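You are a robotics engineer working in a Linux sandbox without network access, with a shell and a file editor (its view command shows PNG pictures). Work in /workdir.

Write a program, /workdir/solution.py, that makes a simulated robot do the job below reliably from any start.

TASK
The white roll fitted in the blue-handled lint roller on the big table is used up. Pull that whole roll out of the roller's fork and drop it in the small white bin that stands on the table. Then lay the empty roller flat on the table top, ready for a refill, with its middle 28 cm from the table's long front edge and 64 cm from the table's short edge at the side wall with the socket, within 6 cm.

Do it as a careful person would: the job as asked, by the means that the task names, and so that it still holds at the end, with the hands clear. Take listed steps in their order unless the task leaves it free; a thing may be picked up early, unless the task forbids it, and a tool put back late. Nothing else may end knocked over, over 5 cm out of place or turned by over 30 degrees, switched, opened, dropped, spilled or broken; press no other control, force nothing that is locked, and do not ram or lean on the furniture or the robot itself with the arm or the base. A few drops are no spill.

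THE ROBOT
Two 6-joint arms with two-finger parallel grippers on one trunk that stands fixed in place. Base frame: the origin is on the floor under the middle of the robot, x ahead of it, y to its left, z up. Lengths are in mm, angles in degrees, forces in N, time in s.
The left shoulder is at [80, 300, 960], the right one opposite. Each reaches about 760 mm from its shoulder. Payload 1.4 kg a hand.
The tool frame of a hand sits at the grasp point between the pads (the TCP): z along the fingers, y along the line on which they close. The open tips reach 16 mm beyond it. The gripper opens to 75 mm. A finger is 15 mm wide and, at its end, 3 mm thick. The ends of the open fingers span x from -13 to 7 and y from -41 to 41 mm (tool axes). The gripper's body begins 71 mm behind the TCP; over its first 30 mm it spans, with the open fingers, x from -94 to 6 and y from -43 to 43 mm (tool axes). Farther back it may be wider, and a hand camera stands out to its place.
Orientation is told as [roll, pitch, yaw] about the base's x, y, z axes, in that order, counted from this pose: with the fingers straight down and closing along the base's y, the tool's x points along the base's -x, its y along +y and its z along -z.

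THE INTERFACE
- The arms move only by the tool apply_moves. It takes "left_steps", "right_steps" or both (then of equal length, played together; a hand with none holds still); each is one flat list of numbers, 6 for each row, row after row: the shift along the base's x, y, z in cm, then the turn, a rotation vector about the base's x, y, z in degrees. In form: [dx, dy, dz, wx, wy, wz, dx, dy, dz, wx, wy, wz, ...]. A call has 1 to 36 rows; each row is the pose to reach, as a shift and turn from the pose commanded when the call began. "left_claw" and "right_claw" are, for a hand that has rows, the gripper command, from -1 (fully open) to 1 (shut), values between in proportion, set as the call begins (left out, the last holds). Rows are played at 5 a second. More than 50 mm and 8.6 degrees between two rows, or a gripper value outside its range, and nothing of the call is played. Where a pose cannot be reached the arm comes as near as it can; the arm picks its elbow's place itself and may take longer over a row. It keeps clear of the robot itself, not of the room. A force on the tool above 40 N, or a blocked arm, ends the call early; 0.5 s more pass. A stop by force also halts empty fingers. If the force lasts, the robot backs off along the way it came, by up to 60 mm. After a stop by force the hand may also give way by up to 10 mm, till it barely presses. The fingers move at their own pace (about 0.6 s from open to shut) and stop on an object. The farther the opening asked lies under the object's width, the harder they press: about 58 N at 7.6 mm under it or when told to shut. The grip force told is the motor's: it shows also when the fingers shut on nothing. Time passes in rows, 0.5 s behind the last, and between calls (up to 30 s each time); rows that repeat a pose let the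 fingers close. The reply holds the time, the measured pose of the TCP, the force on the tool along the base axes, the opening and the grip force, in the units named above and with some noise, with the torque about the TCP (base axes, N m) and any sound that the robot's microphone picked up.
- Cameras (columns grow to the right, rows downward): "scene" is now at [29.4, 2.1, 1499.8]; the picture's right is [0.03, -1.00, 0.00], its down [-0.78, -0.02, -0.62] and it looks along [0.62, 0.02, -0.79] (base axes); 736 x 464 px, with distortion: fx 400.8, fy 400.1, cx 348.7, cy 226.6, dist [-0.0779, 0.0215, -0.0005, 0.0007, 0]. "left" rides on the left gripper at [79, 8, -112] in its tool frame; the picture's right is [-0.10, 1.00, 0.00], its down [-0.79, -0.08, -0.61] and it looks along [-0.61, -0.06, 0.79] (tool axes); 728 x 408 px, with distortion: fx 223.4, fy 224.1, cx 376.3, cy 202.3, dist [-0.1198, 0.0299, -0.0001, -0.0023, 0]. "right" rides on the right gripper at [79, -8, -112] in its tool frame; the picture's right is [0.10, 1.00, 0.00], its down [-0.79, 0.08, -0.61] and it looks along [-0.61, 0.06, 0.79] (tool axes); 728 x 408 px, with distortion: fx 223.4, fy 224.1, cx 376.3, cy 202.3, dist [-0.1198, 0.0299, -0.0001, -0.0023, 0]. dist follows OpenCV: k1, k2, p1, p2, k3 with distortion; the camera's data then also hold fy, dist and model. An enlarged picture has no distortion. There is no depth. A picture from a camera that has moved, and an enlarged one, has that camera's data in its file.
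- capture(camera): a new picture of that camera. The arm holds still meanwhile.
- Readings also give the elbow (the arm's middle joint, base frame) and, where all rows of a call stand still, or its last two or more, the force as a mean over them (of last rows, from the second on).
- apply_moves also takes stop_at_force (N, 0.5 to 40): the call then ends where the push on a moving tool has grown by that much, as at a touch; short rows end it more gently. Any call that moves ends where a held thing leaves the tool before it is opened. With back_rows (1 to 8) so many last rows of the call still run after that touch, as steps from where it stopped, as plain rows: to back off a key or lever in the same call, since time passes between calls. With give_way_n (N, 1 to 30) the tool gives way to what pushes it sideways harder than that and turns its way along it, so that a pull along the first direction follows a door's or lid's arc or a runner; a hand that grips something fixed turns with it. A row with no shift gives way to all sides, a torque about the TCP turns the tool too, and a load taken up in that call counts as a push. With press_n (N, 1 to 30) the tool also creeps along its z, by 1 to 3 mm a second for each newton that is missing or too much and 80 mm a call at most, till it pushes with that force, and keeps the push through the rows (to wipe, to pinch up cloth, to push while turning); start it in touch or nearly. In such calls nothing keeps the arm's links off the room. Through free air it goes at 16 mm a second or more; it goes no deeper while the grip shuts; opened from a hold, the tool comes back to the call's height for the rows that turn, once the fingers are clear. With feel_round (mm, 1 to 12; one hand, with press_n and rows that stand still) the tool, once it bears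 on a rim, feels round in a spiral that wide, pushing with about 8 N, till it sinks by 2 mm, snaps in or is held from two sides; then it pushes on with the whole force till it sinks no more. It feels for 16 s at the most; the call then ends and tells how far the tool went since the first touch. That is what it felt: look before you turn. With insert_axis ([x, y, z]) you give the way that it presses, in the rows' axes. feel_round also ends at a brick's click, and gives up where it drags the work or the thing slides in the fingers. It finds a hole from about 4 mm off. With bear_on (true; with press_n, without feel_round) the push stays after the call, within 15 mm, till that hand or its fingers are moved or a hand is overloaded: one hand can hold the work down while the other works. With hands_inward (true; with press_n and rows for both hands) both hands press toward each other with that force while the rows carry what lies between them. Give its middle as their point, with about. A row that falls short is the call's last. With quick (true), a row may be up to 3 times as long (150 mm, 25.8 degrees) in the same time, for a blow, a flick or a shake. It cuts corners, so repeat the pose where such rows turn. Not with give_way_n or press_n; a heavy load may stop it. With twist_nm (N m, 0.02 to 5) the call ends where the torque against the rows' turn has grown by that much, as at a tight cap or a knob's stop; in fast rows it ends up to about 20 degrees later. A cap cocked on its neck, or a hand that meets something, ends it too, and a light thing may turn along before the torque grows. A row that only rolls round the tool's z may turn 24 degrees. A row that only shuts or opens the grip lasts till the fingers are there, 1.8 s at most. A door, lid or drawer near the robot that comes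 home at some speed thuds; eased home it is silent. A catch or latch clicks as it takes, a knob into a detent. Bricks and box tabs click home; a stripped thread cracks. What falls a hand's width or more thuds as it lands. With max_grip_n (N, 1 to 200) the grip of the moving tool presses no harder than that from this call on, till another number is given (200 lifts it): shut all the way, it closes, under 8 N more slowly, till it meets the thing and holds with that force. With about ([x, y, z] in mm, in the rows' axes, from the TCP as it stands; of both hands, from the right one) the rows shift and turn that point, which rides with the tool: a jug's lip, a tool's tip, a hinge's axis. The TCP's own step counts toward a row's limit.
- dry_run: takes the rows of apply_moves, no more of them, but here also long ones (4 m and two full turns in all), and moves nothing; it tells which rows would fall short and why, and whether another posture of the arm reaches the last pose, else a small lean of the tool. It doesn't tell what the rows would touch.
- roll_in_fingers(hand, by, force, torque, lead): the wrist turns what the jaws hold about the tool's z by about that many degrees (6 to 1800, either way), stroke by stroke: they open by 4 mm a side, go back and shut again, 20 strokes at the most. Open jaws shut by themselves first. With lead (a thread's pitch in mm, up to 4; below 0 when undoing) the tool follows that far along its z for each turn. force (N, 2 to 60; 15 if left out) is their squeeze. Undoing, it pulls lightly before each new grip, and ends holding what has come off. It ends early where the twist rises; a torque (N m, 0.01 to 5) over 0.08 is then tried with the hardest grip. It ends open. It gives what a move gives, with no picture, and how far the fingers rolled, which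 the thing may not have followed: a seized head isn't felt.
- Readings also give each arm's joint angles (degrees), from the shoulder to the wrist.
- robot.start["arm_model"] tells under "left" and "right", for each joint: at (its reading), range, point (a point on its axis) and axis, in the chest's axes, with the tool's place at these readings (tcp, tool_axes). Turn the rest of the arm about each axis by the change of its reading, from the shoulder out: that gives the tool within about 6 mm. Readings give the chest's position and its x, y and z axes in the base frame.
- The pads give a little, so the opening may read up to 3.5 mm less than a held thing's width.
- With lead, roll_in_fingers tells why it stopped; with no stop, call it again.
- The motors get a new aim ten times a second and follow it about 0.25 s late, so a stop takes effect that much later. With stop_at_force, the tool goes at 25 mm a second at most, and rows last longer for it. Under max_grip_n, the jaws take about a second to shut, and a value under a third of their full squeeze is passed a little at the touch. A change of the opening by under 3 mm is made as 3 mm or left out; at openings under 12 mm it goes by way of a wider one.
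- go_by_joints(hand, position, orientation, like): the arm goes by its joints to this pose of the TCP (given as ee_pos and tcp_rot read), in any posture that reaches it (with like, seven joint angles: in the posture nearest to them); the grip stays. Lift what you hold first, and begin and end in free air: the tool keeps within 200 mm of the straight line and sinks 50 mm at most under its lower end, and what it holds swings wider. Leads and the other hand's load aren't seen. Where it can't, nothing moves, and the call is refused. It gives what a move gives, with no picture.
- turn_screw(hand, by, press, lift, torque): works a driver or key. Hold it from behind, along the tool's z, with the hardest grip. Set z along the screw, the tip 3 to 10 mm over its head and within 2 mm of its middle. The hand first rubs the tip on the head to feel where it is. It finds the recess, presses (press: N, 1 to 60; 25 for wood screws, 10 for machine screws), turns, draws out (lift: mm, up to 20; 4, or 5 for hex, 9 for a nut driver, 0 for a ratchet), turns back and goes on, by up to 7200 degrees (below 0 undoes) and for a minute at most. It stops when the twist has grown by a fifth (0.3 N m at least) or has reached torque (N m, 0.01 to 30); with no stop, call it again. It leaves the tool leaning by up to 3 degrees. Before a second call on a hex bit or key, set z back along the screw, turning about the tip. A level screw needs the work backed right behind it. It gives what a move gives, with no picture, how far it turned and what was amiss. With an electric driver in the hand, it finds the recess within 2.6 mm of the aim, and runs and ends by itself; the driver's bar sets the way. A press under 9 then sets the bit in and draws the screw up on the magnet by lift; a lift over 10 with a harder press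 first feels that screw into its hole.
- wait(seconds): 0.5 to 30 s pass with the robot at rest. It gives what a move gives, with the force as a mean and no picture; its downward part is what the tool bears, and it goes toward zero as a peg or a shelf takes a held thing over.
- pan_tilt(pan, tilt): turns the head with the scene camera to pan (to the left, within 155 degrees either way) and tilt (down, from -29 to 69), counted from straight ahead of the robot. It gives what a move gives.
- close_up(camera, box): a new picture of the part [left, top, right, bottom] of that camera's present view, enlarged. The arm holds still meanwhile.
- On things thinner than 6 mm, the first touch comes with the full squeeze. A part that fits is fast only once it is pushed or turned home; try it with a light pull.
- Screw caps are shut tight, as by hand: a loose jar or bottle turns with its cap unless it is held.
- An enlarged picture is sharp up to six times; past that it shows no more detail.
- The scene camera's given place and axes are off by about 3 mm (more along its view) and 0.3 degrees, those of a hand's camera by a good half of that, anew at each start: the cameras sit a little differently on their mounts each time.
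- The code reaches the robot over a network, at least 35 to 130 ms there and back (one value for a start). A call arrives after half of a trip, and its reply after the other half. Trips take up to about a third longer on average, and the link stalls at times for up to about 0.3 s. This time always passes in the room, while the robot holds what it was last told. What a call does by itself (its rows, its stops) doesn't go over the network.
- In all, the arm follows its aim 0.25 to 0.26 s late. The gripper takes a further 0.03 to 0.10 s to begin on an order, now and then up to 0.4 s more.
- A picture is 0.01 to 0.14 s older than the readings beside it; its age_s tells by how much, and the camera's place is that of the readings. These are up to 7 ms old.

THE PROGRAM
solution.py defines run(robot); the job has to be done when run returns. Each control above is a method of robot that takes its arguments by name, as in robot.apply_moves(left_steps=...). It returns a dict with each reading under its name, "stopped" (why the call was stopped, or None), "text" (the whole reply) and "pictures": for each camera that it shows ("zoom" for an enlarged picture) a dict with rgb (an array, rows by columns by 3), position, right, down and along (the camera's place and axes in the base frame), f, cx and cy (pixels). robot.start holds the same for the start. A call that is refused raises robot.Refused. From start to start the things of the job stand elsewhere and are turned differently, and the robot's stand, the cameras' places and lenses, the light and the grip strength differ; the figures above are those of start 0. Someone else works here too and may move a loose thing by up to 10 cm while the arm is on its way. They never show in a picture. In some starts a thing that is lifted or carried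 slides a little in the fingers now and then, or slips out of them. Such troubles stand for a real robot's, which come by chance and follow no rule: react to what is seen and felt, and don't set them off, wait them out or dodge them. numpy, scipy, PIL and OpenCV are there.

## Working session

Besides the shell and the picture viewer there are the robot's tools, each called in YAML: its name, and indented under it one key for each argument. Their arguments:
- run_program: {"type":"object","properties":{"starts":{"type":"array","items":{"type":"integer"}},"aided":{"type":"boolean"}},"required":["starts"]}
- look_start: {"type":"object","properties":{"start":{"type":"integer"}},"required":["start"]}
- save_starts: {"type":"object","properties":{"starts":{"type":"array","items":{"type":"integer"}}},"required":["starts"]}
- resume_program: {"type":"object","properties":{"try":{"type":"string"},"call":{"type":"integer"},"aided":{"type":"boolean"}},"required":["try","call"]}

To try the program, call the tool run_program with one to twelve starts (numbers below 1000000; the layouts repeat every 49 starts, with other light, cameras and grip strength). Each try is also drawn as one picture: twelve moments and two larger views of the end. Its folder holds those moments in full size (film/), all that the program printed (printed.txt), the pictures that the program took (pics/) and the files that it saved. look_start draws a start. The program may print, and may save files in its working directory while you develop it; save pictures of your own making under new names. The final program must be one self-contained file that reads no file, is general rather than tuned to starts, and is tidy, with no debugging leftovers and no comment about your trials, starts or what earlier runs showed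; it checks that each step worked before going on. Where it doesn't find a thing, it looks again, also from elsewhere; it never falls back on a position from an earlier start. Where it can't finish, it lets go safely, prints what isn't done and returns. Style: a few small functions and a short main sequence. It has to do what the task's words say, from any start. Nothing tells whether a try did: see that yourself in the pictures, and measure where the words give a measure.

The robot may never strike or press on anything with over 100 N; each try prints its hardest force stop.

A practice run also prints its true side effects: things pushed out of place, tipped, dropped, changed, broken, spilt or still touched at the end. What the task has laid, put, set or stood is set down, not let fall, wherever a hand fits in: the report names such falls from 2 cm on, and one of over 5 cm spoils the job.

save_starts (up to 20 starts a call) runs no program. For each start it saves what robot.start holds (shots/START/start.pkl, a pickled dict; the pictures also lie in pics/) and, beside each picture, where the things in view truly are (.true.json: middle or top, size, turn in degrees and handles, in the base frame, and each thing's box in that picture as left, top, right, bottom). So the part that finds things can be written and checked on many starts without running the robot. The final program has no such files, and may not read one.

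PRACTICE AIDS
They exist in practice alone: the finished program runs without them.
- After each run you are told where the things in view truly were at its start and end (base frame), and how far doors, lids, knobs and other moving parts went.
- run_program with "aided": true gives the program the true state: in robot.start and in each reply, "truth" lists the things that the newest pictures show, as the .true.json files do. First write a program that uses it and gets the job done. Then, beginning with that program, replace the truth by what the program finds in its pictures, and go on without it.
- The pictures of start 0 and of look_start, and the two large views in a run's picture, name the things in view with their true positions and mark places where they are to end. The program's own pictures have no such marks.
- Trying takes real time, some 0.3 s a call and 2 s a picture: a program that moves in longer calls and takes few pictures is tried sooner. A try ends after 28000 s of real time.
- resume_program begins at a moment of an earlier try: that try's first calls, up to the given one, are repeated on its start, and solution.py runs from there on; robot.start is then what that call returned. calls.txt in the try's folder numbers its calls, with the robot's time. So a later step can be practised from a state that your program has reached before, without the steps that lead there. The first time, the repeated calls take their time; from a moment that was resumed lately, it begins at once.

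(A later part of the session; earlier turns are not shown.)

```bash
cd /workdir && cat src/d_act.py src/z_debug.py
```

```text
# ---------------------------------------------------------------- moving

class Rig:
    """The robot with its last readings and the poses last commanded, from which a move's rows count."""

    def __init__(self, robot):
        self.robot, self.state = robot, robot.start
        self.aim = {side: self.pose(side) for side in ARM_AXIS}
        self.way_out = {}  # for a hand that is down among the things
        self.taken_at = {}  # for a hand that has shut on something

    def pose(self, side):
        roll, pitch, yaw = self.state[side + "_tcp_rot"]
        return shift(*self.state[side + "_ee_pos"]) @ turn("z", yaw) @ turn("y", pitch) @ turn("x", roll) @ DOWN

    def height(self, side):
        return self.state[side + "_ee_pos"][2]

    def gap(self, side):
        return self.state[side + "_finger_gap"]

    def heard(self, sound):
        return bool(re.search("heard:.*" + sound, self.state["text"]))

    def lag(self, side):
        return np.linalg.norm(difference(self.pose(side), self.aim[side]))

    def joints(self, side):
        return joints_for(side, self.pose(side))

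    def follow(self, side, poses, step=45.0, **options):
        """Command the hand through poses, in rows of at most so many mm."""
        rows = [self.aim[side]]
        for pose in poses:
            start, change = rows[-1], difference(rows[-1], pose)
            count = int(max(np.linalg.norm(change[:3]) / step, np.linalg.norm(change[3:]) / 7.0)) + 1
            rows += [moved(start, change * i / count) for i in range(1, count + 1)]
        for first in range(1, len(rows), 18):
            part = rows[first:first + 18]
            steps = np.array([difference(self.aim[side], pose) for pose in part]) * [0.1, 0.1, 0.1, 1, 1, 1]
            self.state = self.robot.apply_moves(**{side + "_steps": steps.ravel().tolist()}, **options)
            self.aim[side] = part[-1]
            if self.state["stopped"]:
                self.aim = {arm: self.pose(arm) for arm in ARM_AXIS}
                raise Trouble(self.state["stopped"])
            if short := re.search(r"row (\d+):[^)]*short by ([\d.]+) mm", self.state["text"]):
                row = first + int(short[1]) - 1
                back = difference(rows[row], rows[row - 1])
                self.aim[side] = moved(rows[row], back * min(float(short[2]) / (np.linalg.norm(back[:3]) + 0.1), 1))
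                raise Trouble(f"a pose is out of the {side} arm's reach")

    def nudge(self, side, offset, step=25.0):
        self.follow(side, [shift(*offset) @ self.aim[side]], step)

    def reach(self, side, target, tolerance=2.0):
        """Bring the hand's reading to a pose in free air, making up for the arm's sag and friction."""
        for _ in range(4):
            miss = difference(self.pose(side), target)
            if np.linalg.norm(miss) < tolerance:
                return
            self.follow(side, [moved(self.aim[side], miss * (1.0 if np.linalg.norm(miss) > 12 else 0.8))], 25)
            if self.lag(side) > 30:
                raise Trouble(f"something holds the {side} hand back")

    def open_to(self, side, opening):
        self.follow(side, [self.aim[side]] * 5, **{side + "_claw": 1 - opening / 37.5})

    def picture(self, camera):
        return self.robot.capture(camera=camera)["pictures"][camera]

    def close_up(self, picture, point, size):
        """An enlarged picture of the scene camera's view, so many mm to each side of a point."""
        rows, columns = picture["rgb"].shape[:2]
        half = size * picture["f"] / np.linalg.norm(point - picture["position"]) * np.array([columns / rows, 1])
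        centre = np.clip(pixels(picture, point), half, [columns, rows] - half)
        box = [int(value) for value in (*(centre - half), *(centre + half))]
        return self.robot.close_up(camera="scene", box=box)["pictures"]["zoom"]


def travel(rig, scene, side, joints, load=HELD_ROLL_BALLS[:0]):
    """Move an arm through free air, where it has to be near its aim."""
    if rig.lag(side) > 25:
        rig.aim[side] = rig.pose(side)
    other = "left" if side == "right" else "right"
    path = plan_travel(scene, side, rig.joints(side), joints, arm_balls(other, rig.joints(other)), load)
    rig.follow(side, tool_pose(side, path[1:]))


def park(rig, scene, side):
    if np.abs(rig.joints(side) - PARK[side]).max() > 10:
        travel(rig, scene, side, PARK[side])


def touch_down(rig, side, expected, way=UP):
    """Lower the hand till it stops following, and take the push off again; gives its height over the expected."""
    heights = [rig.height(side)]

    def stalled(steps):
        return len(heights) > steps and heights[-1 - steps] - heights[-1] < 1.4 * steps

    while not (stalled(2) and rig.state[side + "_contact_force"][2] > 4.5 or stalled(5)):
        if heights[-1] < expected - 25:
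            raise Trouble("the table is not felt")
        rig.nudge(side, -4 * way)
        heights.append(rig.height(side))
    rig.nudge(side, 10 * way)
    return heights[-1] - expected


# ---------------------------------------------------------------- looking round

HEAD_POSES = [(-8, 53), (-22, 46), (6, 60), (-14, 64), (14, 48)]


def find_roller(rig, picture, wood):
    rough = spot_roller(picture, wood)
    if rough is None:
        return None
    near = rig.close_up(picture, place(rough, ROLLER_MIDDLE), 130)
    loaded = holds_roll(near, wood_colour(near, place(rough, ROLLER_MIDDLE), 110), rough)
    pose = fit_roller(near, rough, loaded, np.array([20, 20, 0.01, 0.01, 0.01, 10]))
    return None if pose is None else Roller(pose, loaded)


def look(rig, last):
    """Take in the table with the arms out of the way, from more head poses where something is missing."""
    for side in ARM_AXIS:
        park(rig, last, side)
    goal, bin_at, roller, scene = last.goal if last else None, None, None, None
    for pan, tilt in HEAD_POSES:
        rig.state = rig.robot.pan_tilt(pan=pan, tilt=tilt)
        picture = rig.picture("scene")
        wood = wood_colour(picture, WORK_CENTRE, 170)
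        if goal is None and (corner := find_corner(picture, wood)) is not None:
            goal = place(corner, (-FROM_SIDE, FROM_FRONT, 0))[:2]
        bin_at = find_bin(picture, wood) if bin_at is None else bin_at
        roller = roller or find_roller(rig, picture, wood)
        if goal is None or bin_at is None or roller is None:
            continue
        binned = not roller.loaded and roll_in_bin(rig.close_up(picture, np.append(bin_at, TABLE_Z + 100), 80), bin_at)
        scene = Scene(roller, bin_at, goal, *map_table(picture, wood, roller, bin_at), binned, None)
        if roller.loaded or binned or not last:
            break
        # The roll has gone astray: it is a white thing that was not on the table before.
        scene = scene._replace(raised=last.raised, loose_roll=find_roll(picture, wood, (last.raised > 15) & ~behind_bin(picture, bin_at)))
        if scene.loose_roll is not None:
            break
    if scene is None:
        raise Trouble("the table's corner, the bin or the roller is not to be seen")
    return scene


def bin_now(rig, scene):
    """Where the bin stands by now, or None while an arm hides it."""
    picture = rig.picture("scene")
    return find_bin(picture, wood_colour(picture, WORK_CENTRE, 170), scene.bin)


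# ---------------------------------------------------------------- taking and leaving

def approach(rig, scene, side, grasp, opening, way=UP, loose_roll=False):
    """Lower the open hand to the table at a grasp, steering by its camera; way leads up in the thing's frame."""
    seen = pose = scene.loose_roll if loose_roll else scene.roller.pose
    rig.open_to(side, opening)
    travel(rig, scene, side, joints_for(side, pose @ shift(*HOVER * way) @ grasp))
    for doubt, height in ((14, 45), (4, 16)):
        picture = rig.picture(side)
        pose = sight_roll(picture, pose, doubt) if loose_roll else sight_roller(picture, pose, scene.roller.loaded, doubt)
        if pose is None or np.any(np.abs(difference(seen, pose)) > [38, 38, 38, 15, 15, 20]):
            raise Trouble("the hand's camera does not find it where it was seen")
        rig.way_out[side] = pose[:3, :3] @ way
        rig.reach(side, pose @ shift(*height * way) @ grasp)
    if touch_down(rig, side, (pose @ grasp)[2, 3], rig.way_out[side]) > 15:
        raise Trouble("the fingers do not get down to the table")


def check_hold(rig, side, widths):
    if not widths[0] < rig.gap(side) < widths[1]:
        raise Trouble(f"the {side} hand does not hold its thing")


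def grip(rig, side, widths):
    rig.taken_at[side] = rig.pose(side)
    rig.open_to(side, 0)
    check_hold(rig, side, widths)


def let_go(rig, side):
    """Open the fingers a little, and leave the way the hand came."""
    if rig.taken_at.pop(side, None) is not None:
        rig.open_to(side, np.clip(rig.gap(side) + 15, 36, 75))
    rig.nudge(side, HOVER * rig.way_out.pop(side, UP))


def withdraw(rig, scene):
    """Free the hands after a step was broken off, setting down what they still hold."""
    for side in (PULLER, HOLDER):
        if side in rig.way_out:
            rig.follow(side, [rig.pose(side)], 10)
        taken_at = rig.taken_at.get(side)
        if taken_at is not None and rig.gap(side) > 4 and rig.height(side) > taken_at[2, 3] + 10:
            if rig.height(side) > taken_at[2, 3] + 50:
                rig.nudge(side, 50 * UP)
                travel(rig, scene, side, joints_for(side, shift(z=HOVER) @ taken_at), HELD_ROLL_BALLS)
                rig.reach(side, shift(z=25) @ taken_at, 5)
            touch_down(rig, side, taken_at[2, 3])
        if side in rig.way_out or taken_at is not None:
            let_go(rig, side)


# ---------------------------------------------------------------- the steps

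def carry(rig, scene, plan):
    """Lift the roller by a finger's width, move it along the planned path and set it down."""
    side, widths = plan.side, FORK_WIDTHS if abs(plan.grasp[1, 3]) > 30 else HANDLE_WIDTHS
    approach(rig, scene, side, plan.grasp, 40)
    grip(rig, side, widths)
    if (bin_at := bin_now(rig, scene)) is not None and np.linalg.norm(bin_at - scene.bin) > 15:
        raise Trouble("the bin has been moved")
    start = rig.pose(side)
    path = shift(*(start - plan.path[0] @ plan.grasp)[:3, 3]) @ plan.path
    poses = path @ np.linalg.inv(path[0]) @ start
    rig.follow(side, shift(z=LIFT + 6) @ poses, 20)
    rig.reach(side, shift(z=18) @ poses[-1], 4)
    check_hold(rig, side, widths)
    touch_down(rig, side, start[2, 3])
    let_go(rig, side)


def pull_roll(rig, scene):
    """Hold the handle down with one hand and pull the roll up out of its clips with the other."""
    approach(rig, scene, HOLDER, HOLD_GRASP, 40)
    grip(rig, HOLDER, HANDLE_WIDTHS)
    rig.follow(HOLDER, [pushing(HOLDER, rig.pose(HOLDER), -10 * UP)], 8)
    approach(rig, scene, PULLER, PULL_GRASP, 53, PULL_WAY)
    grip(rig, PULLER, ROLL_WIDTHS)
    held, gripped = rig.pose(HOLDER), rig.pose(PULLER)
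    for force in range(4, MOST_PULL + 1, 2):
        rig.follow(HOLDER, [pushing(HOLDER, held, -min(10 + 1.2 * force, MOST_PRESS) * UP)], 8)
        try:
            rig.follow(PULLER, [pushing(PULLER, gripped, force * rig.way_out[PULLER])], 8)
        except Trouble:  # the jerk with which the clips let go can stop the move
            if not rig.heard("pop"):
                raise
        if rig.heard("pop") or rig.height(PULLER) > gripped[2, 3] + 25:
            break
    else:
        raise Trouble("the roll does not come out")
    rig.follow(PULLER, [shift(*scene.roller.pose[:3, :3] @ [-55, 0, 70]) @ gripped], 20)
    rig.follow(HOLDER, [rig.pose(HOLDER)], 10)
    let_go(rig, HOLDER)
    park(rig, scene, HOLDER)
    check_hold(rig, PULLER, ROLL_WIDTHS)


def fetch_roll(rig, scene, side, grasp):
    """Take up the roll from the table."""
    approach(rig, scene, side, grasp, 70, loose_roll=True)
    grip(rig, side, ROLL_WIDTHS)
    rig.nudge(side, HOVER * UP)
    check_hold(rig, side, ROLL_WIDTHS)


def bin_roll(rig, scene, side):
    """Make sure of the bin's place, hold the roll end first into its mouth and let it drop."""
    rig.way_out[side] = UP
    for aside in ((0, 0, 0), (0, 0, 0), (0, -70, 30), (0, 0, 0), (-70, 0, 30), (0, 0, 0)):
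        poses = plan_drop(scene, side)
        if poses is None:
            raise Trouble("the bin is out of reach")
        travel(rig, scene, side, joints_for(side, shift(*aside) @ poses[0]), HELD_ROLL_BALLS)
        check_hold(rig, side, ROLL_WIDTHS)
        bin_at = bin_now(rig, scene)
        if bin_at is not None and np.linalg.norm(bin_at - scene.bin) < 8:
            break
        scene = scene if bin_at is None else scene._replace(bin=bin_at)
    else:
        raise Trouble("the bin is not where it was seen")
    for pose in poses[1:]:
        rig.reach(side, pose, 4)
    let_go(rig, side)


def take_next_step(rig, scene):
    """Do what the scene calls for next; False when there is nothing more that can be done."""
    off = off_goal(scene, scene.roller.pose)
    if scene.roller.loaded and pull_ease(scene, scene.roller.pose) < 20 and (plan := plan_to_work_place(scene)):
        carry(rig, scene, plan)
    elif scene.roller.loaded:
        if pull_ease(scene, scene.roller.pose) < 0:
            return False
        pull_roll(rig, scene)
        bin_roll(rig, scene, PULLER)
    elif scene.loose_roll is not None and (plan := plan_fetch(scene)):
        fetch_roll(rig, scene, *plan)
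        bin_roll(rig, scene, plan[0])
    elif off > 20 and (plan := plan_to_goal(scene)) and off > off_goal(scene, plan.path[-1]) + 10:
        carry(rig, scene, plan)
    else:
        return False
    return True


def report(scene):
    if scene is None:
        print("Not done: the things of the job were not found.")
        return
    if not scene.binned:
        print("Not done: the roll is " + ("still in the fork." if scene.roller.loaded else "not seen in the bin."))
    if scene.roller.loaded or off_goal(scene, scene.roller.pose) > TOLERANCE:
        print("Not done: the empty roller does not lie at its place.")


def run(robot):
    rig, scene = Rig(robot), None
    for steps_left in range(MOST_STEPS, -1, -1):
        try:
            withdraw(rig, scene)
            scene = look(rig, scene)
            if not (steps_left and take_next_step(rig, scene)):
                break
        except (Trouble, robot.Refused) as trouble:
            print("Step broken off:", trouble)
    report(scene)


# ---- practice-only logging
import time as _time, traceback as _tb
np.set_printoptions(precision=1, suppress=True, linewidth=220)
_N = [0]
_LOG = open("log.txt", "w")
def _log(*a):
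    print(*a, file=_LOG, flush=True)
def _pz(p):
    return None if p is None else np.concatenate([p[:3, 3], Rotation.from_matrix(p[:3, :3]).as_euler("xyz", degrees=True)])
def _fmt(v):
    if isinstance(v, Scene): return "Scene(rol %s loaded %s mid %s bin %s goal %s binned %s loose %s)" % (_pz(v.roller.pose)[[0, 1, 5]], v.roller.loaded, place(v.roller.pose, ROLLER_MIDDLE)[:2], v.bin, v.goal, v.binned, _pz(v.loose_roll))
    if isinstance(v, Carry): return "Carry(%s grasp %s to mid %s hd %.0f n %d)" % (v.side, _pz(v.grasp), place(v.path[-1], ROLLER_MIDDLE)[:2], heading(v.path[-1]), len(v.path))
    if isinstance(v, np.ndarray) and v.shape == (4, 4): return str(_pz(v))
    if isinstance(v, (float, np.floating)): return "%.1f" % v
    if isinstance(v, tuple): return "(" + ", ".join(_fmt(x) for x in v) + ")"
    return str(v)[:200]
def _wrap(name, enter=False):
    if name not in globals(): return
    f = globals()[name]
    def g(*a, **k):
        if enter: _log(">>", name, [x for x in a if isinstance(x, str)])
        t = _time.process_time()
        try:
            r = f(*a, **k)
        except Exception as e:
            _log("!!", name, repr(e)); raise
        _log("<<", name, _fmt(r), "%.1fs" % (_time.process_time() - t))
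        return r
    globals()[name] = g
for _n in "look approach carry pull_roll bin_roll let_go fetch_roll".split(): _wrap(_n, True)
for _n in "touch_down sight_roller find_corner find_bin spot_roller holds_roll plan_to_work_place plan_to_goal plan_drop find_roll roll_in_bin sight_roll plan_fetch".split(): _wrap(_n)
class _Spy:
    def __init__(s, robot): s.r = robot; s.start = robot.start; s.Refused = robot.Refused; s.rig = None
    def __getattr__(s, name):
        f = getattr(s.r, name)
        def g(**k):
            _N[0] += 1
            r = f(**k)
            extra = [l for l in r["text"].split("\n") if not l.startswith(("left_", "right_", "chest", "head", "time", "left j", "right j", "stops so")) and l.strip()]
            if name == "apply_moves":
                for side in ("left", "right"):
                    if side + "_steps" in k:
                        st = np.array(k[side + "_steps"]).reshape(-1, 6)
                        _log("  #%d %.1f" % (_N[0], r["time"]), side[0], len(st), st[-1] * [10, 10, 10, 1, 1, 1], "->", np.array(r[side + "_ee_pos"]), np.array(r[side + "_tcp_rot"]), "F", np.array(r[side + "_contact_force"]), "gap", r[side + "_finger_gap"], r["stopped"] or "", extra or "")
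            else:
                _log("  #%d %.1f" % (_N[0], r.get("time", -1)), name, k)
                tt = [(t["name"].split()[-1], t.get("centre"), t.get("yaw"), t.get("tilt")) for t in r.get("truth", []) if t["name"] in ("blue lint roller", "table bin") or "fitted" in t["name"]]
                if tt: _log("      T", *tt)
            return r
        return g
_run = run
def run(robot):
    try:
        _run(_Spy(robot))
    except Exception:
        _log(_tb.format_exc()); print(_tb.format_exc()[-400:])
```

run_program:
  starts: [29,37,4,10]
  aided: true

```text
start 29: the program ran to its end; ended at 196 s after 154 calls; force stops 0; side effects: none; picture: runs/020_start29/film.png
truly, at the start (base frame, mm): blue lint roller middle [412.0, 273.0, 774.0], turned -129.0 degrees; table bin middle [442.0, 36.0, 820.0], turned 67.0 degrees; clothes care table top [547.0, 371.0, 760.0], turned -45.0 degrees; blue roller drum middle [468.0, 226.0, 779.0], turned to 0.0 degrees (shut 0.0, open 360.0); blue roller's outer sheet middle [679.0, 240.0, 780.0], its own corners [[664.0, 289.0, 807.0], [717.0, 207.0, 807.0], [687.0, 187.0, 802.0], [634.0, 269.0, 802.0]], 48% lying open; wrapped refill drum middle [788.0, 329.0, 779.0], turned to 0.0 degrees (shut 0.0, open 360.0); refill wrapper middle [788.0, 329.0, 780.0], its own corners [[745.0, 351.0, 799.0], [830.0, 302.0, 799.0], [829.0, 301.0, 799.0], [744.0, 350.0, 799.0]], 37% lying open; polo shirt middle [394.0, 719.0, 762.0], its own corners (two of the hem, then the upper outer ends) [[6.0, 684.0, 762.0], [358.0, 331.0, 762.0], [774.0, 558.0, 761.0], [233.0, 1100.0, 761.0]], the middle of its top edge [615.0, 940.0, 762.0], 100% lying open; top care table drawer middle [750.0, -207.0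, 618.0], slid to 0.0 (shut 0.0, open 359.0)
truly, at the end (base frame, mm): blue lint roller middle [518.0, 99.0, 768.0], turned -139.0 degrees; blue roller's fitted roll middle [440.0, -22.0, 818.0], turned -113.0 degrees; table bin middle [427.0, -30.0, 820.0], turned 66.0 degrees; clothes care table top [547.0, 371.0, 760.0], turned -45.0 degrees; polo shirt middle [394.0, 719.0, 762.0], its own corners (two of the hem, then the upper outer ends) [[6.0, 684.0, 762.0], [358.0, 331.0, 762.0], [774.0, 558.0, 761.0], [233.0, 1100.0, 761.0]], the middle of its top edge [615.0, 940.0, 762.0], 100% lying open
truly, parts that move: blue roller drum turns from 0 (shut) to 360 (open) degrees: 0 at the start, -1.9 to 52.7 on the way, 52.7 at the end; wrapped refill drum turns from 0 (shut) to 360 (open) degrees: 0 at the start, 0 to 0 on the way, 0 at the end; top care table drawer slides from 0 (shut) to 359 (open) mm: 0 at the start, 0 to 0 on the way, 0 at the end

start 37: the program ran to its end; ended at 198 s after 163 calls; force stops 0; side effects: none; picture: runs/020_start37/film.png
truly, at the start (base frame, mm): blue lint roller middle [611.0, 50.0, 774.0], turned 81.0 degrees; table bin middle [542.0, -250.0, 820.0], turned -71.0 degrees; clothes care table top [583.0, 264.0, 760.0], turned -45.0 degrees; blue roller drum middle [539.0, 61.0, 779.0], turned to 0.0 degrees (shut 0.0, open 360.0); polo shirt middle [429.0, 613.0, 762.0], its own corners (two of the hem, then the upper outer ends) [[42.0, 578.0, 762.0], [393.0, 225.0, 762.0], [809.0, 452.0, 761.0], [268.0, 993.0, 761.0]], the middle of its top edge [650.0, 834.0, 762.0], 100% lying open; blue roller's outer sheet middle [714.0, 134.0, 780.0], its own corners [[699.0, 183.0, 807.0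], [752.0, 101.0, 807.0], [722.0, 81.0, 802.0], [669.0, 163.0, 802.0]], 48% lying open; wrapped refill drum middle [824.0, 223.0, 779.0], turned to 0.0 degrees (shut 0.0, open 360.0); refill wrapper middle [824.0, 223.0, 780.0], its own corners [[780.0, 245.0, 799.0], [865.0, 196.0, 799.0], [864.0, 195.0, 799.0], [779.0, 244.0, 799.0]], 37% lying open
truly, at the end (base frame, mm): blue lint roller middle [564.0, -15.0, 768.0], turned -149.0 degrees; blue roller's fitted roll middle [560.0, -246.0, 820.0], turned 177.0 degrees; table bin middle [543.0, -250.0, 820.0], turned -71.0 degrees; clothes care table top [583.0, 264.0, 760.0], turned -45.0 degrees; polo shirt middle [429.0, 613.0, 762.0], its own corners (two of the hem, then the upper outer ends) [[42.0, 578.0, 762.0], [393.0, 225.0, 762.0], [809.0, 452.0, 761.0], [268.0, 993.0, 761.0]], the middle of its top edge [650.0, 834.0, 762.0], 100% lying open; blue roller drum middle [560.0, -246.0, 820.0], turned to 16.4 degrees (shut 0.0, open 360.0)
truly, parts that move: blue roller drum turns from 0 (shut) to 360 (open) degrees: 0 at the start, -0.3 to 24.6 on the way, 16.4 at the end; wrapped refill drum turns from 0 (shut) to 360 (open) degrees: 0 at the start, 0 to 0 on the way, 0 at the end; fabric spray pump slides from 0 (shut) to 5 (open) mm: -0 at the start, -0 to -0 on the way, -0 at the end; top care table drawer slides from 0 (shut) to 359 (open) mm: 0 at the start, 0 to 0 on the way, 0 at the end
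Step broken off: a pose is out of the left arm's reach

start 4: the program ran to its end; ended at 400 s after 314 calls; force stops 0; side effects: none; picture: runs/020_start4/film.png
truly, at the start (base frame, mm): blue lint roller middle [551.0, 70.0, 774.0], turned -76.0 degrees; table bin middle [543.0, -219.0, 820.0], turned 60.0 degrees; clothes care table top [689.0, 229.0, 760.0], turned -45.0 degrees; blue roller drum middle [623.0, 87.0, 779.0], turned to 0.0 degrees (shut 0.0, open 360.0); polo shirt middle [535.0, 578.0, 762.0], its own corners (two of the hem, then the upper outer ends) [[148.0, 543.0, 762.0], [499.0, 189.0, 762.0], [915.0, 416.0, 761.0], [374.0, 958.0, 761.0]], the middle of its top edge [757.0, 799.0, 762.0], 100% lying open
truly, at the end (base frame, mm): blue lint roller middle [659.0, -39.0, 768.0], turned -130.0 degrees; blue roller's fitted roll middle [562.0, -215.0, 820.0], turned -175.0 degrees; table bin middle [544.0, -219.0, 820.0], turned 60.0 degrees; clothes care table top [689.0, 229.0, 760.0], turned -45.0 degrees; polo shirt middle [535.0, 578.0, 762.0], its own corners (two of the hem, then the upper outer ends) [[148.0, 543.0, 762.0], [499.0, 189.0, 762.0], [915.0, 416.0, 761.0], [374.0, 958.0, 761.0]], the middle of its top edge [757.0, 799.0, 762.0], 100% lying open; blue roller drum middle [562.0, -215.0, 820.0], turned to 23.4 degrees (shut 0.0, open 360.0)
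truly, parts that move: blue roller drum turns from 0 (shut) to 360 (open) degrees: 0 at the start, -0.3 to 30.3 on the way, 23.4 at the end; wrapped refill drum turns from 0 (shut) to 360 (open) degrees: 0 at the start, 0 to 0 on the way, 0 at the end; fabric spray pump slides from 0 (shut) to 5 (open) mm: -0 at the start, -0 to -0 on the way, -0 at the end
Step broken off: stopped in row 14 (right hand): the held thing left the tool; the commanded pose is now the measured one
Step broken off: the bin has been moved
Step broken off: the bin has been moved
Step broken off: the bin has been moved
Step broken off: the bin has been moved
Step broken off: the bin has been moved

start 10: the program ran to its end; ended at 185 s after 149 calls; force stops 0; side effects: none; picture: runs/020_start10/film.png
truly, at the start (base frame, mm): blue lint roller middle [322.0, -69.0, 773.0], turned -46.0 degrees; table bin middle [516.0, -228.0, 820.0], turned -24.0 degrees; clothes care table top [512.0, 335.0, 760.0], turned -45.0 degrees; blue roller's outer sheet middle [643.0, 205.0, 780.0], its own corners [[628.0, 254.0, 807.0], [682.0, 171.0, 807.0], [652.0, 152.0, 802.0], [598.0, 234.0, 802.0]], 48% lying open; blue roller drum middle [375.0, -18.0, 779.0], turned to -0.7 degrees (shut 0.0, open 360.0); wrapped refill roll middle [753.0, 293.0, 779.0], turned -30.0 degrees; wrapped refill drum middle [753.0, 293.0, 779.0], turned to 0.0 degrees (shut 0.0, open 360.0); refill wrapper middle [753.0, 293.0, 780.0], its own corners [[710.0, 316.0, 799.0], [794.0, 267.0, 799.0], [793.0, 265.0, 799.0], [709.0, 314.0, 799.0]], 37% lying open; polo shirt middle [358.0, 684.0, 762.0], its own corners (two of the hem, then the upper outer ends) [[-29.0, 649.0, 762.0],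 [322.0, 295.0, 762.0], [738.0, 522.0, 761.0], [197.0, 1064.0, 761.0]], the middle of its top edge [580.0, 905.0, 762.0], 100% lying open; top care table drawer middle [715.0, -243.0, 618.0], slid to 0.0 (shut 0.0, open 359.0); fabric spray pump middle [813.0, 389.0, 912.0], slid to -0.0 (shut 0.0, open 5.0); fabric spray bottle middle [813.0, 389.0, 830.0], turned -45.0 degrees
truly, at the end (base frame, mm): blue lint roller middle [486.0, 67.0, 768.0], turned 170.0 degrees; blue roller's fitted roll middle [533.0, -222.0, 820.0], turned -169.0 degrees; table bin middle [517.0, -228.0, 820.0], turned -24.0 degrees; clothes care table top [512.0, 335.0, 760.0], turned -45.0 degrees; polo shirt middle [358.0, 684.0, 762.0], its own corners (two of the hem, then the upper outer ends) [[-29.0, 649.0, 762.0], [322.0, 295.0, 762.0], [738.0, 522.0, 761.0], [197.0, 1064.0, 761.0]], the middle of its top edge [580.0, 905.0, 762.0], 100% lying open; blue roller drum middle [533.0, -222.0, 820.0], turned to 34.3 degrees (shut 0.0, open 360.0)
truly, parts that move: blue roller drum turns from 0 (shut) to 360 (open) degrees: -0.7 at the start, -0.8 to 34.3 on the way, 34.3 at the end; wrapped refill drum turns from 0 (shut) to 360 (open) degrees: 0 at the start, 0 to 0 on the way, 0 at the end; top care table drawer slides from 0 (shut) to 359 (open) mm: 0 at the start, 0 to 0 on the way, 0 at the end; fabric spray pump slides from 0 (shut) to 5 (open) mm: -0 at the start, -0 to -0 on the way, -0 at the end
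```

```bash
cd /workdir && cat lg.sh; grep -v '^  #\|^      T' runs/020_start4/log.txt | cut -c1-230 | grep -v 'touch_down\|holds_roll\|spot_roller\|let_go\|sight_roller' | head -120
```

```text
#!/bin/bash
# brief log of a run: lg.sh NNN START [width]
f=/workdir/runs/$1_start$2/log.txt
grep -E "^(<<|!!|>> (carry|pull|bin|fetch|withdraw))|heard|stopped|short|Trace|Error" $f | grep -vE "let_go|spot_roller|holds_roll|find_corner|<< (approach|carry|pull_roll|bin_roll)|plan_drop" | sed 's/ [0-9.]*s$//' | cut -c1-${3:-170}
>> look []
<< find_corner [ 909.9 -685.9  760.     0.     0.   -44.9] 0.1s
<< find_bin [ 542. -216.] 0.0s
<< look Scene(rol [ 623.4   87.3 -166.7] loaded True mid [552.3  70.6] bin [ 542. -216.] goal [653.6 -36. ] binned False loose None) 1.3s
<< plan_to_work_place Carry(left grasp [ 76.   -0.   17.4 180.   30.   -0. ] to mid [445.  75.] hd 100 n 16) 0.2s
>> carry []
>> approach ['left']
<< approach None 0.1s
<< find_bin [ 542. -216.] 0.0s
<< carry None 0.2s
>> look []
<< find_bin [ 542. -216.] 0.0s
<< look Scene(rol [459.7  -1.3  98.7] loaded True mid [448.7  70.8] bin [ 542. -216.] goal [653.6 -36. ] binned False loose None) 1.2s
>> pull_roll []
>> approach ['left']
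<< approach None 0.1s
>> approach ['right']
<< approach None 0.2s
<< pull_roll None 0.5s
>> bin_roll ['right']
<< plan_drop [[[  -0.3   -0.2    1.   493.7]
  [  -0.     1.     0.2 -224.5]
  [  -1.     0.    -0.3  994.8]
  [   0.     0.     0.     1. ]]

 [[  -0.3   -0.2    1.   543. ]
  [  -0.     1.     0.2 -215.8]
  [  - 0.0s
<< find_bin [ 542. -216.] 0.1s
<< bin_roll None 0.2s
>> look []
<< find_bin [ 542. -216.] 0.1s
<< roll_in_bin True 0.0s
<< look Scene(rol [454.1  -1.1  99.1] loaded False mid [442.6  71. ] bin [ 542. -216.] goal [653.6 -36. ] binned True loose None) 1.7s
<< plan_to_goal Carry(right grasp [   9.1   57.1   17.4 -180.    30.   172. ] to mid [653.6 -36. ] hd 40 n 16) 0.6s
>> carry []
>> approach ['right']
<< approach None 0.2s
<< find_bin [ 544. -216.] 0.1s
!! carry Trouble('stopped in row 14 (right hand): the held thing left the tool; the commanded pose is now the measured one')
>> look []
<< find_bin [ 542. -216.] 0.1s
<< roll_in_bin True 0.0s
<< look Scene(rol [534.3 -58.1  64.7] loaded False mid [565.6   7.9] bin [ 542. -216.] goal [653.6 -36. ] binned True loose None) 1.6s
<< plan_to_goal Carry(right grasp [   9.1   57.1   17.4 -180.    30.   172. ] to mid [653.6 -36. ] hd 40 n 9) 0.1s
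>> carry []
>> approach ['right']
<< approach None 0.2s
<< find_bin [ 538. -136.] 0.0s
!! carry Trouble('the bin has been moved')
>> look []
<< find_bin [ 542. -216.] 0.1s
<< roll_in_bin True 0.0s
<< look Scene(rol [538.4 -49.4  72.6] loaded False mid [560.2  20.3] bin [ 542. -216.] goal [653.6 -36. ] binned True loose None) 1.6s
<< plan_to_goal Carry(right grasp [   9.1   57.1   17.4 -180.    30.   172. ] to mid [653.6 -36. ] hd 40 n 9) 0.1s
>> carry []
>> approach ['right']
<< approach None 0.2s
<< find_bin [ 550. -128.] 0.0s
!! carry Trouble('the bin has been moved')
>> look []
<< find_bin [ 542. -216.] 0.0s
<< roll_in_bin True 0.0s
<< look Scene(rol [541.2 -44.8  77.2] loaded False mid [557.3  26.4] bin [ 542. -216.] goal [653.6 -36. ] binned True loose None) 1.5s
<< plan_to_goal Carry(right grasp [   9.1   57.1   17.4 -180.    30.   172. ] to mid [653.6 -36. ] hd 40 n 9) 0.2s
>> carry []
>> approach ['right']
<< approach None 0.2s
<< find_bin [ 562. -130.] 0.1s
!! carry Trouble('the bin has been moved')
>> look []
<< find_bin [ 542. -216.] 0.0s
<< roll_in_bin True 0.0s
<< look Scene(rol [544.1 -42.2  80.3] loaded False mid [556.3  29.8] bin [ 542. -216.] goal [653.6 -36. ] binned True loose None) 1.5s
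<< plan_to_goal Carry(right grasp [   9.1   57.1   17.4 -180.    30.   172. ] to mid [653.6 -36. ] hd 40 n 9) 0.2s
>> carry []
>> approach ['right']
<< approach None 0.2s
<< find_bin [ 560. -142.] 0.0s
!! carry Trouble('the bin has been moved')
>> look []
<< find_bin [ 542. -216.] 0.0s
<< roll_in_bin True 0.0s
<< look Scene(rol [548.7 -38.6  84.2] loaded False mid [556.1  34. ] bin [ 542. -216.] goal [653.6 -36. ] binned True loose None) 1.6s
<< plan_to_goal Carry(right grasp [   9.1   57.1   17.4 -180.    30.   172. ] to mid [653.6 -36. ] hd 40 n 9) 0.2s
>> carry []
>> approach ['right']
<< approach None 0.2s
<< find_bin [ 568. -134.] 0.0s
!! carry Trouble('the bin has been moved')
>> look []
<< find_bin [ 542. -216.] 0.0s
<< roll_in_bin True 0.0s
<< look Scene(rol [549.6 -35.5  86.8] loaded False mid [553.6  37.4] bin [ 542. -216.] goal [653.6 -36. ] binned True loose None) 1.6s
<< plan_to_goal Carry(left grasp [134.2  -0.   17.1 180.   35.   -0. ] to mid [645.6 -36. ] hd 140 n 9) 0.2s
>> carry []
>> approach ['left']
<< approach None 0.2s
<< find_bin [ 542. -216.] 0.0s
<< carry None 0.3s
>> look []
<< find_bin [ 542. -216.] 0.0s
<< roll_in_bin True 0.0s
<< look Scene(rol [713.4 -85.  139.8] loaded False mid [657.7 -37.8] bin [ 542. -216.] goal [653.6 -36. ] binned True loose None) 1.5s
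```

View /workdir/runs/020_start4/film.png

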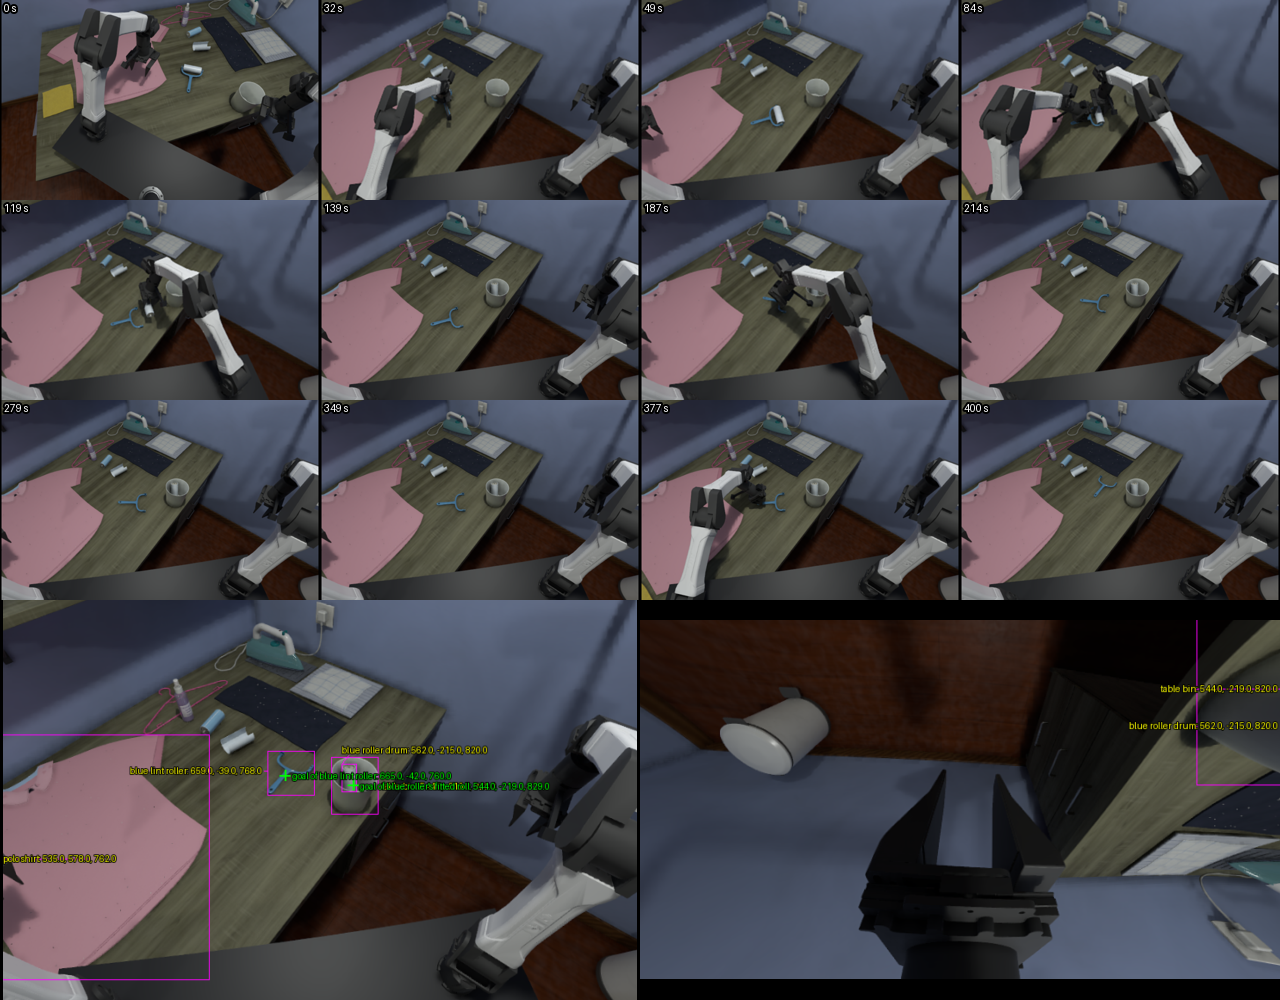

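```bash
cd /workdir && cat ov.py; cat mos.py; ls runs/020_start4/pics | grep -v json | tr '\n' ' '; grep -n -B12 -A3 'held thing left' runs/020_start4/log.txt | head -40 | cut -c1-260; grep -n 'short' runs/020_start37/log.txt | cut -c1-600
```

```text
import sys
from util import load
exec(''.join(open(f'src/{n}.py').read() for n in ('a_kin','b_see','c_plan')))
from mos import mosaic
np.set_printoptions(precision=1,suppress=True,linewidth=200)
def P(v):
    p=shift(*v[:3]); p[:3,:3]=Rotation.from_euler('xyz',v[3:],degrees=True).as_matrix(); return p
def pz(p): return None if p is None else np.concatenate([p[:3,3],Rotation.from_matrix(p[:3,:3]).as_euler('xyz',degrees=True)])
def draw(p,pose,loaded=True,S=2,box=None,g=0.6):
    im=(255*(p['rgb'][:,:,::-1]/255.)**g).astype(np.uint8); im=cv2.resize(im,None,fx=S,fy=S,interpolation=cv2.INTER_CUBIC)
    if pose is not None:
        for u in pixels(p,place(pose,frame_line(loaded))): cv2.circle(im,tuple(np.rint((u+.5)*S-.5).astype(int)),2,(0,255,255),-1)
        if loaded:
            for y in (-50,50):
                a=np.radians(np.arange(0,360,15)); 
                for u in pixels(p,place(pose,np.stack([19*np.cos(a),0*a+y,19+19*np.sin(a)],1))): cv2.circle(im,tuple(np.rint((u+.5)*S-.5).astype(int)),1,(0,0,255),-1)
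    if box: im=im[box[1]*S:box[3]*S,box[0]*S:box[2]*S]
    return im
import sys,cv2,numpy as np
def mosaic(paths,out,cols=3,scale=1.0,gamma=1.0,labels=None):
    ims=[]
    for i,p in enumerate(paths):
        im=cv2.imread(p) if isinstance(p,str) else p
        if gamma!=1: im=(255*(im/255.)**gamma).astype(np.uint8)
        im=cv2.resize(im,None,fx=scale,fy=scale,interpolation=cv2.INTER_AREA if scale<1 else cv2.INTER_CUBIC)
        im=np.ascontiguousarray(im)
        lab=labels[i] if labels else (p[-34:] if isinstance(p,str) else str(i))
        cv2.putText(im,lab,(4,14),0,0.45,(0,255,255),1)
        ims.append(im)
    h=max(i.shape[0] for i in ims);w=max(i.shape[1] for i in ims)
    rows=(len(ims)+cols-1)//cols
    M=np.zeros((rows*h,cols*w,3),np.uint8)
    for k,im in enumerate(ims):
        M[k//cols*h:k//cols*h+im.shape[0],k%cols*w:k%cols*w+im.shape[1]]=im
    cv2.imwrite(out,M)
if __name__=='__main__':
    mosaic(sys.argv[5:],sys.argv[1],int(sys.argv[2]),float(sys.argv[3]),float(sys.argv[4]))
000_left.png 000_right.png 000_scene.png 005_scene.png 006_zoom.png 011_left.png 015_left.png 032_scene.png 049_scene.png 050_zoom.png 055_left.png 057_left.png 074_right.png 076_right.png 119_scene.png 129_scene.png 130_zoom.png 131_zoom.png 136_right.png 140_right.png 150_scene.png 159_scene.png 160_zoom.png 161_zoom.png 166_right.png 171_right.png 184_scene.png 192_scene.png 193_zoom.png 194_zoom.png 198_right.png 202_right.png 211_scene.png 218_scene.png 219_zoom.png 220_zoom.png 224_right.png 227_right.png 237_scene.png 244_scene.png 245_zoom.png 246_zoom.png 250_right.png 253_right.png 268_scene.png 275_scene.png 276_zoom.png 277_zoom.png 281_right.png 284_right.png 295_scene.png 302_scene.png 303_zoom.png 304_zoom.png 308_left.png 312_left.png 328_scene.png 345_scene.png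 346_zoom.png 347_zoom.png 201-  #120 155.4 r 1 [ 0.2 -0.1 -4.   0.   0.   0. ] -> [394.2  13.7 793. ] [ -3.2 -28.7  92.6] F [-0.3 -1.1  1.7] gap 40.0  
202-  #121 156.2 r 1 [ 0.2 -0.1 -4.   0.   0.   0. ] -> [394.3  13.7 789.3] [ -3.3 -28.8  92.6] F [ 0.7 -1.8  1.2] gap 40.0  
203-  #122 157.0 r 1 [ 0.2 -0.1 -4.   0.   0.   0. ] -> [394.6  13.8 784.9] [ -3.3 -28.8  92.6] F [ 0.3 -0.4  2. ] gap 40.0  
204-  #123 157.8 r 1 [ 0.2 -0.1 -4.   0.   0.   0. ] -> [394.7  14.3 783.4] [ -3.4 -28.8  92.7] F [ 0.2 -1.2  4.6] gap 40.0  
205-  #124 158.7 r 1 [ 0.2 -0.1 -4.   0.   0.   0. ] -> [395.4  13.6 783.3] [ -3.4 -28.9  92.6] F [ 1.5 -0.1  5.4] gap 40.0  
206-  #125 159.5 r 1 [-0.6  0.2 10.   0.   0.   0. ] -> [394.9  14.  784.2] [ -3.4 -28.8  92.6] F [0.4 0.9 0.9] gap 40.0  
207-<< touch_down 1.5 0.0s
208-<< approach None 0.2s
209-  #126 161.3 r 5 [0. 0. 0. 0. 0. 0.] -> [393.4  12.8 783.9] [ -2.9 -28.5  92.4] F [-2.  -1.4  0. ] gap 7.8  
210-  #127 -1.0 capture {'camera': 'scene'}
211-      T ('roller', [440.0, 72.0, 768.0], -168.0, 4) ('roll', [562.0, -215.0, 820.0], -175.0, 69) ('bin', [544.0, -219.0, 820.0], 60.0, 0)
212-<< find_bin [ 544. -216.] 0.1s
213:  #128 165.2 r 17 [173.9 -30.9  32.4   0.2  -0.3 -59.2] -> [518.6 -11.  819.4] [ -3.  -29.3  47.6] F [ 1.7  1.2 -0.2] gap 0.0 stopped in row 14 (right hand): the held thing left the tool; the commanded pose is now the measured one ['stopped in row 14 (righ
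214:!! carry Trouble('stopped in row 14 (right hand): the held thing left the tool; the commanded pose is now the measured one')
215-  #129 166.0 r 1 [0. 0. 0. 0. 0. 0.] -> [518.5 -11.  819.3] [ -3.  -29.3  47.6] F [0.  1.  0.2] gap 0.0  
216->> let_go ['right']
217-  #130 167.9 r 5 [0. 0. 0. 0. 0. 0.] -> [518.3 -10.7 819.2] [ -3.  -29.3  47.6] F [ 0.8  0.4 -0.1] gap 35.9  
242:  #155 187.0 l 5 [0. 0. 0. 0. 0. 0.] -> [562.3 -23.  786.4] [  4.6 -33.  -63.9] F [-0.1 -0.3  0.8] gap 36.4  ["left hand out of reach, approached as far as the arm can: row 1 (row 1: the arm can't take that pose from this posture; short by 0.0 mm and 3.0 degrees)"]
```

```bash
cd /workdir && python3 mos.py /tmp/m.png 2 0.9 0.6 runs/020_start4/pics/{150,184,211,295}_scene.png; sed -n 228,262p runs/020_start37/log.txt | cut -c1-200
```

```text
<< find_bin [ 548. -246.] 0.1s
  #144 177.8 l 12 [  63.6 -151.6   35.5   -0.1   -0.8   51.4] -> [556.5 -15.  814.4] [  3.9 -30.9 -63.3] F [-0.1 -1.2  0. ] gap 17.4  
  #145 178.6 l 1 [ -2.2  -0.4 -17.2   0.3   0.5  -0. ] -> [553.5 -15.2 798.6] [  3.4 -30.2 -63.2] F [-5.3  4.5  1.9] gap 17.4  
  #146 179.3 l 1 [ 0.  0. -4.  0.  0.  0.] -> [553.4 -16.2 795.4] [  3.5 -30.4 -63.3] F [-7.6  5.5  1.2] gap 17.4  
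  #147 180.1 l 1 [ 0.  0. -4.  0.  0.  0.] -> [554.7 -16.7 792.6] [  3.7 -30.6 -63.4] F [0.1 0.7 1.9] gap 17.4  
  #148 180.9 l 1 [ 0.  0. -4.  0.  0.  0.] -> [554.1 -16.5 787.6] [  3.6 -30.4 -63.3] F [-2.8  2.5  2.9] gap 17.4  
  #149 181.7 l 1 [ 0.  0. -4.  0.  0.  0.] -> [556.1 -17.8 787.3] [  3.9 -30.9 -63.5] F [ 1.6 -0.4  2.3] gap 17.4  
  #150 182.5 l 1 [ 0.  0. -4.  0.  0.  0.] -> [557.5 -18.7 786.8] [  4.2 -31.3 -63.6] F [1.6 0.6 2.9] gap 17.4  
  #151 183.2 l 1 [ 0.  0. -4.  0.  0.  0.] -> [558.8 -20.4 785.9] [  4.3 -31.8 -63.8] F [-1.5  1.3  2.8] gap 17.4  
  #152 184.0 l 1 [ 0.  0. -4.  0.  0.  0.] -> [559.9 -22.6 785.2] [  4.5 -32.4 -63.9] F [ 1.8 -0.3  3. ] gap 17.4  
  #153 184.8 l 1 [ 0.  0. -4.  0.  0.  0.] -> [560.9 -22.8 784.6] [  4.5 -32.6 -63.9] F [ 4.5 -2.   5. ] gap 17.4  
  #154 185.6 l 1 [ 0.  0. 10.  0.  0.  0.] -> [560.8 -22.7 785.4] [  4.5 -32.6 -63.9] F [-1.5  1.1  3.4] gap 17.4  
<< touch_down 5.4 0.0s
>> let_go ['left']
  #155 187.0 l 5 [0. 0. 0. 0. 0. 0.] -> [562.3 -23.  786.4] [  4.6 -33.  -63.9] F [-0.1 -0.3  0.8] gap 36.4  ["left hand out of reach, approached as far as the arm can: row 1 (row 1: the arm can't tak
!! let_go Trouble("a pose is out of the left arm's reach")
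!! carry Trouble("a pose is out of the left arm's reach")
  #156 188.2 l 3 [10.2 -7.3 16.4 -2.2 -2.5 -0.2] -> [562.1 -22.5 786.6] [  6.2 -35.1 -64.9] F [ 2.  -0.4  0.4] gap 36.4  
>> let_go ['left']
  #157 189.5 l 4 [-3.9  2.2 79.9  0.   0.   0. ] -> [556.1 -19.1 855. ] [  5.6 -34.6 -64.5] F [-3.7  2.8 -2.7] gap 36.4  
<< let_go None 0.0s
>> look []
  #158 193.9 l 18 [-164.4  519.2   66.6    1.2   21.4   86.6] -> [396.8 497.2 929.5] [ -0.3 -16.9  24.8] F [6.8 2.9 1.9] gap 36.4  
  #159 195.2 l 4 [-95.4  40.1  10.4  -1.6   4.2  19.3] -> [301.8 538.2 940.7] [  0.8 -12.9  43.8] F [4.3 2.7 0.5] gap 36.4  
  #160 196.3 pan_tilt {'pan': -8, 'tilt': 53}
      T ('roller', [564.0, -15.0, 768.0], -149.0, 4) ('roll', [560.0, -246.0, 820.0], 177.0, 68) ('bin', [543.0, -250.0, 820.0], -71.0, 0)
  #161 -1.0 capture {'camera': 'scene'}
      T ('roller', [564.0, -15.0, 768.0], -149.0, 4) ('roll', [560.0, -246.0, 820.0], 177.0, 68) ('bin', [543.0, -250.0, 820.0], -71.0, 0)
<< find_bin [ 548. -246.] 0.0s
<< spot_roller [604.5 -75.2 760.    0.    0.  120. ] 1.2s
  #162 -1.0 close_up {'camera': 'scene', 'box': [225, 176, 407, 290]}
      T ('roller', [564.0, -15.0, 768.0], -149.0, 4) ('roll', [560.0, -246.0, 820.0], 177.0, 68) ('bin', [543.0, -250.0, 820.0], -71.0, 0)
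<< holds_roll False 0.0s
  #163 -1.0 close_up {'camera': 'scene', 'box': [366, 163, 485, 238]}
      T ('roller', [564.0, -15.0, 768.0], -149.0, 4) ('roll', [560.0, -246.0, 820.0], 177.0, 68) ('bin', [543.0, -250.0, 820.0], -71.0, 0)
```

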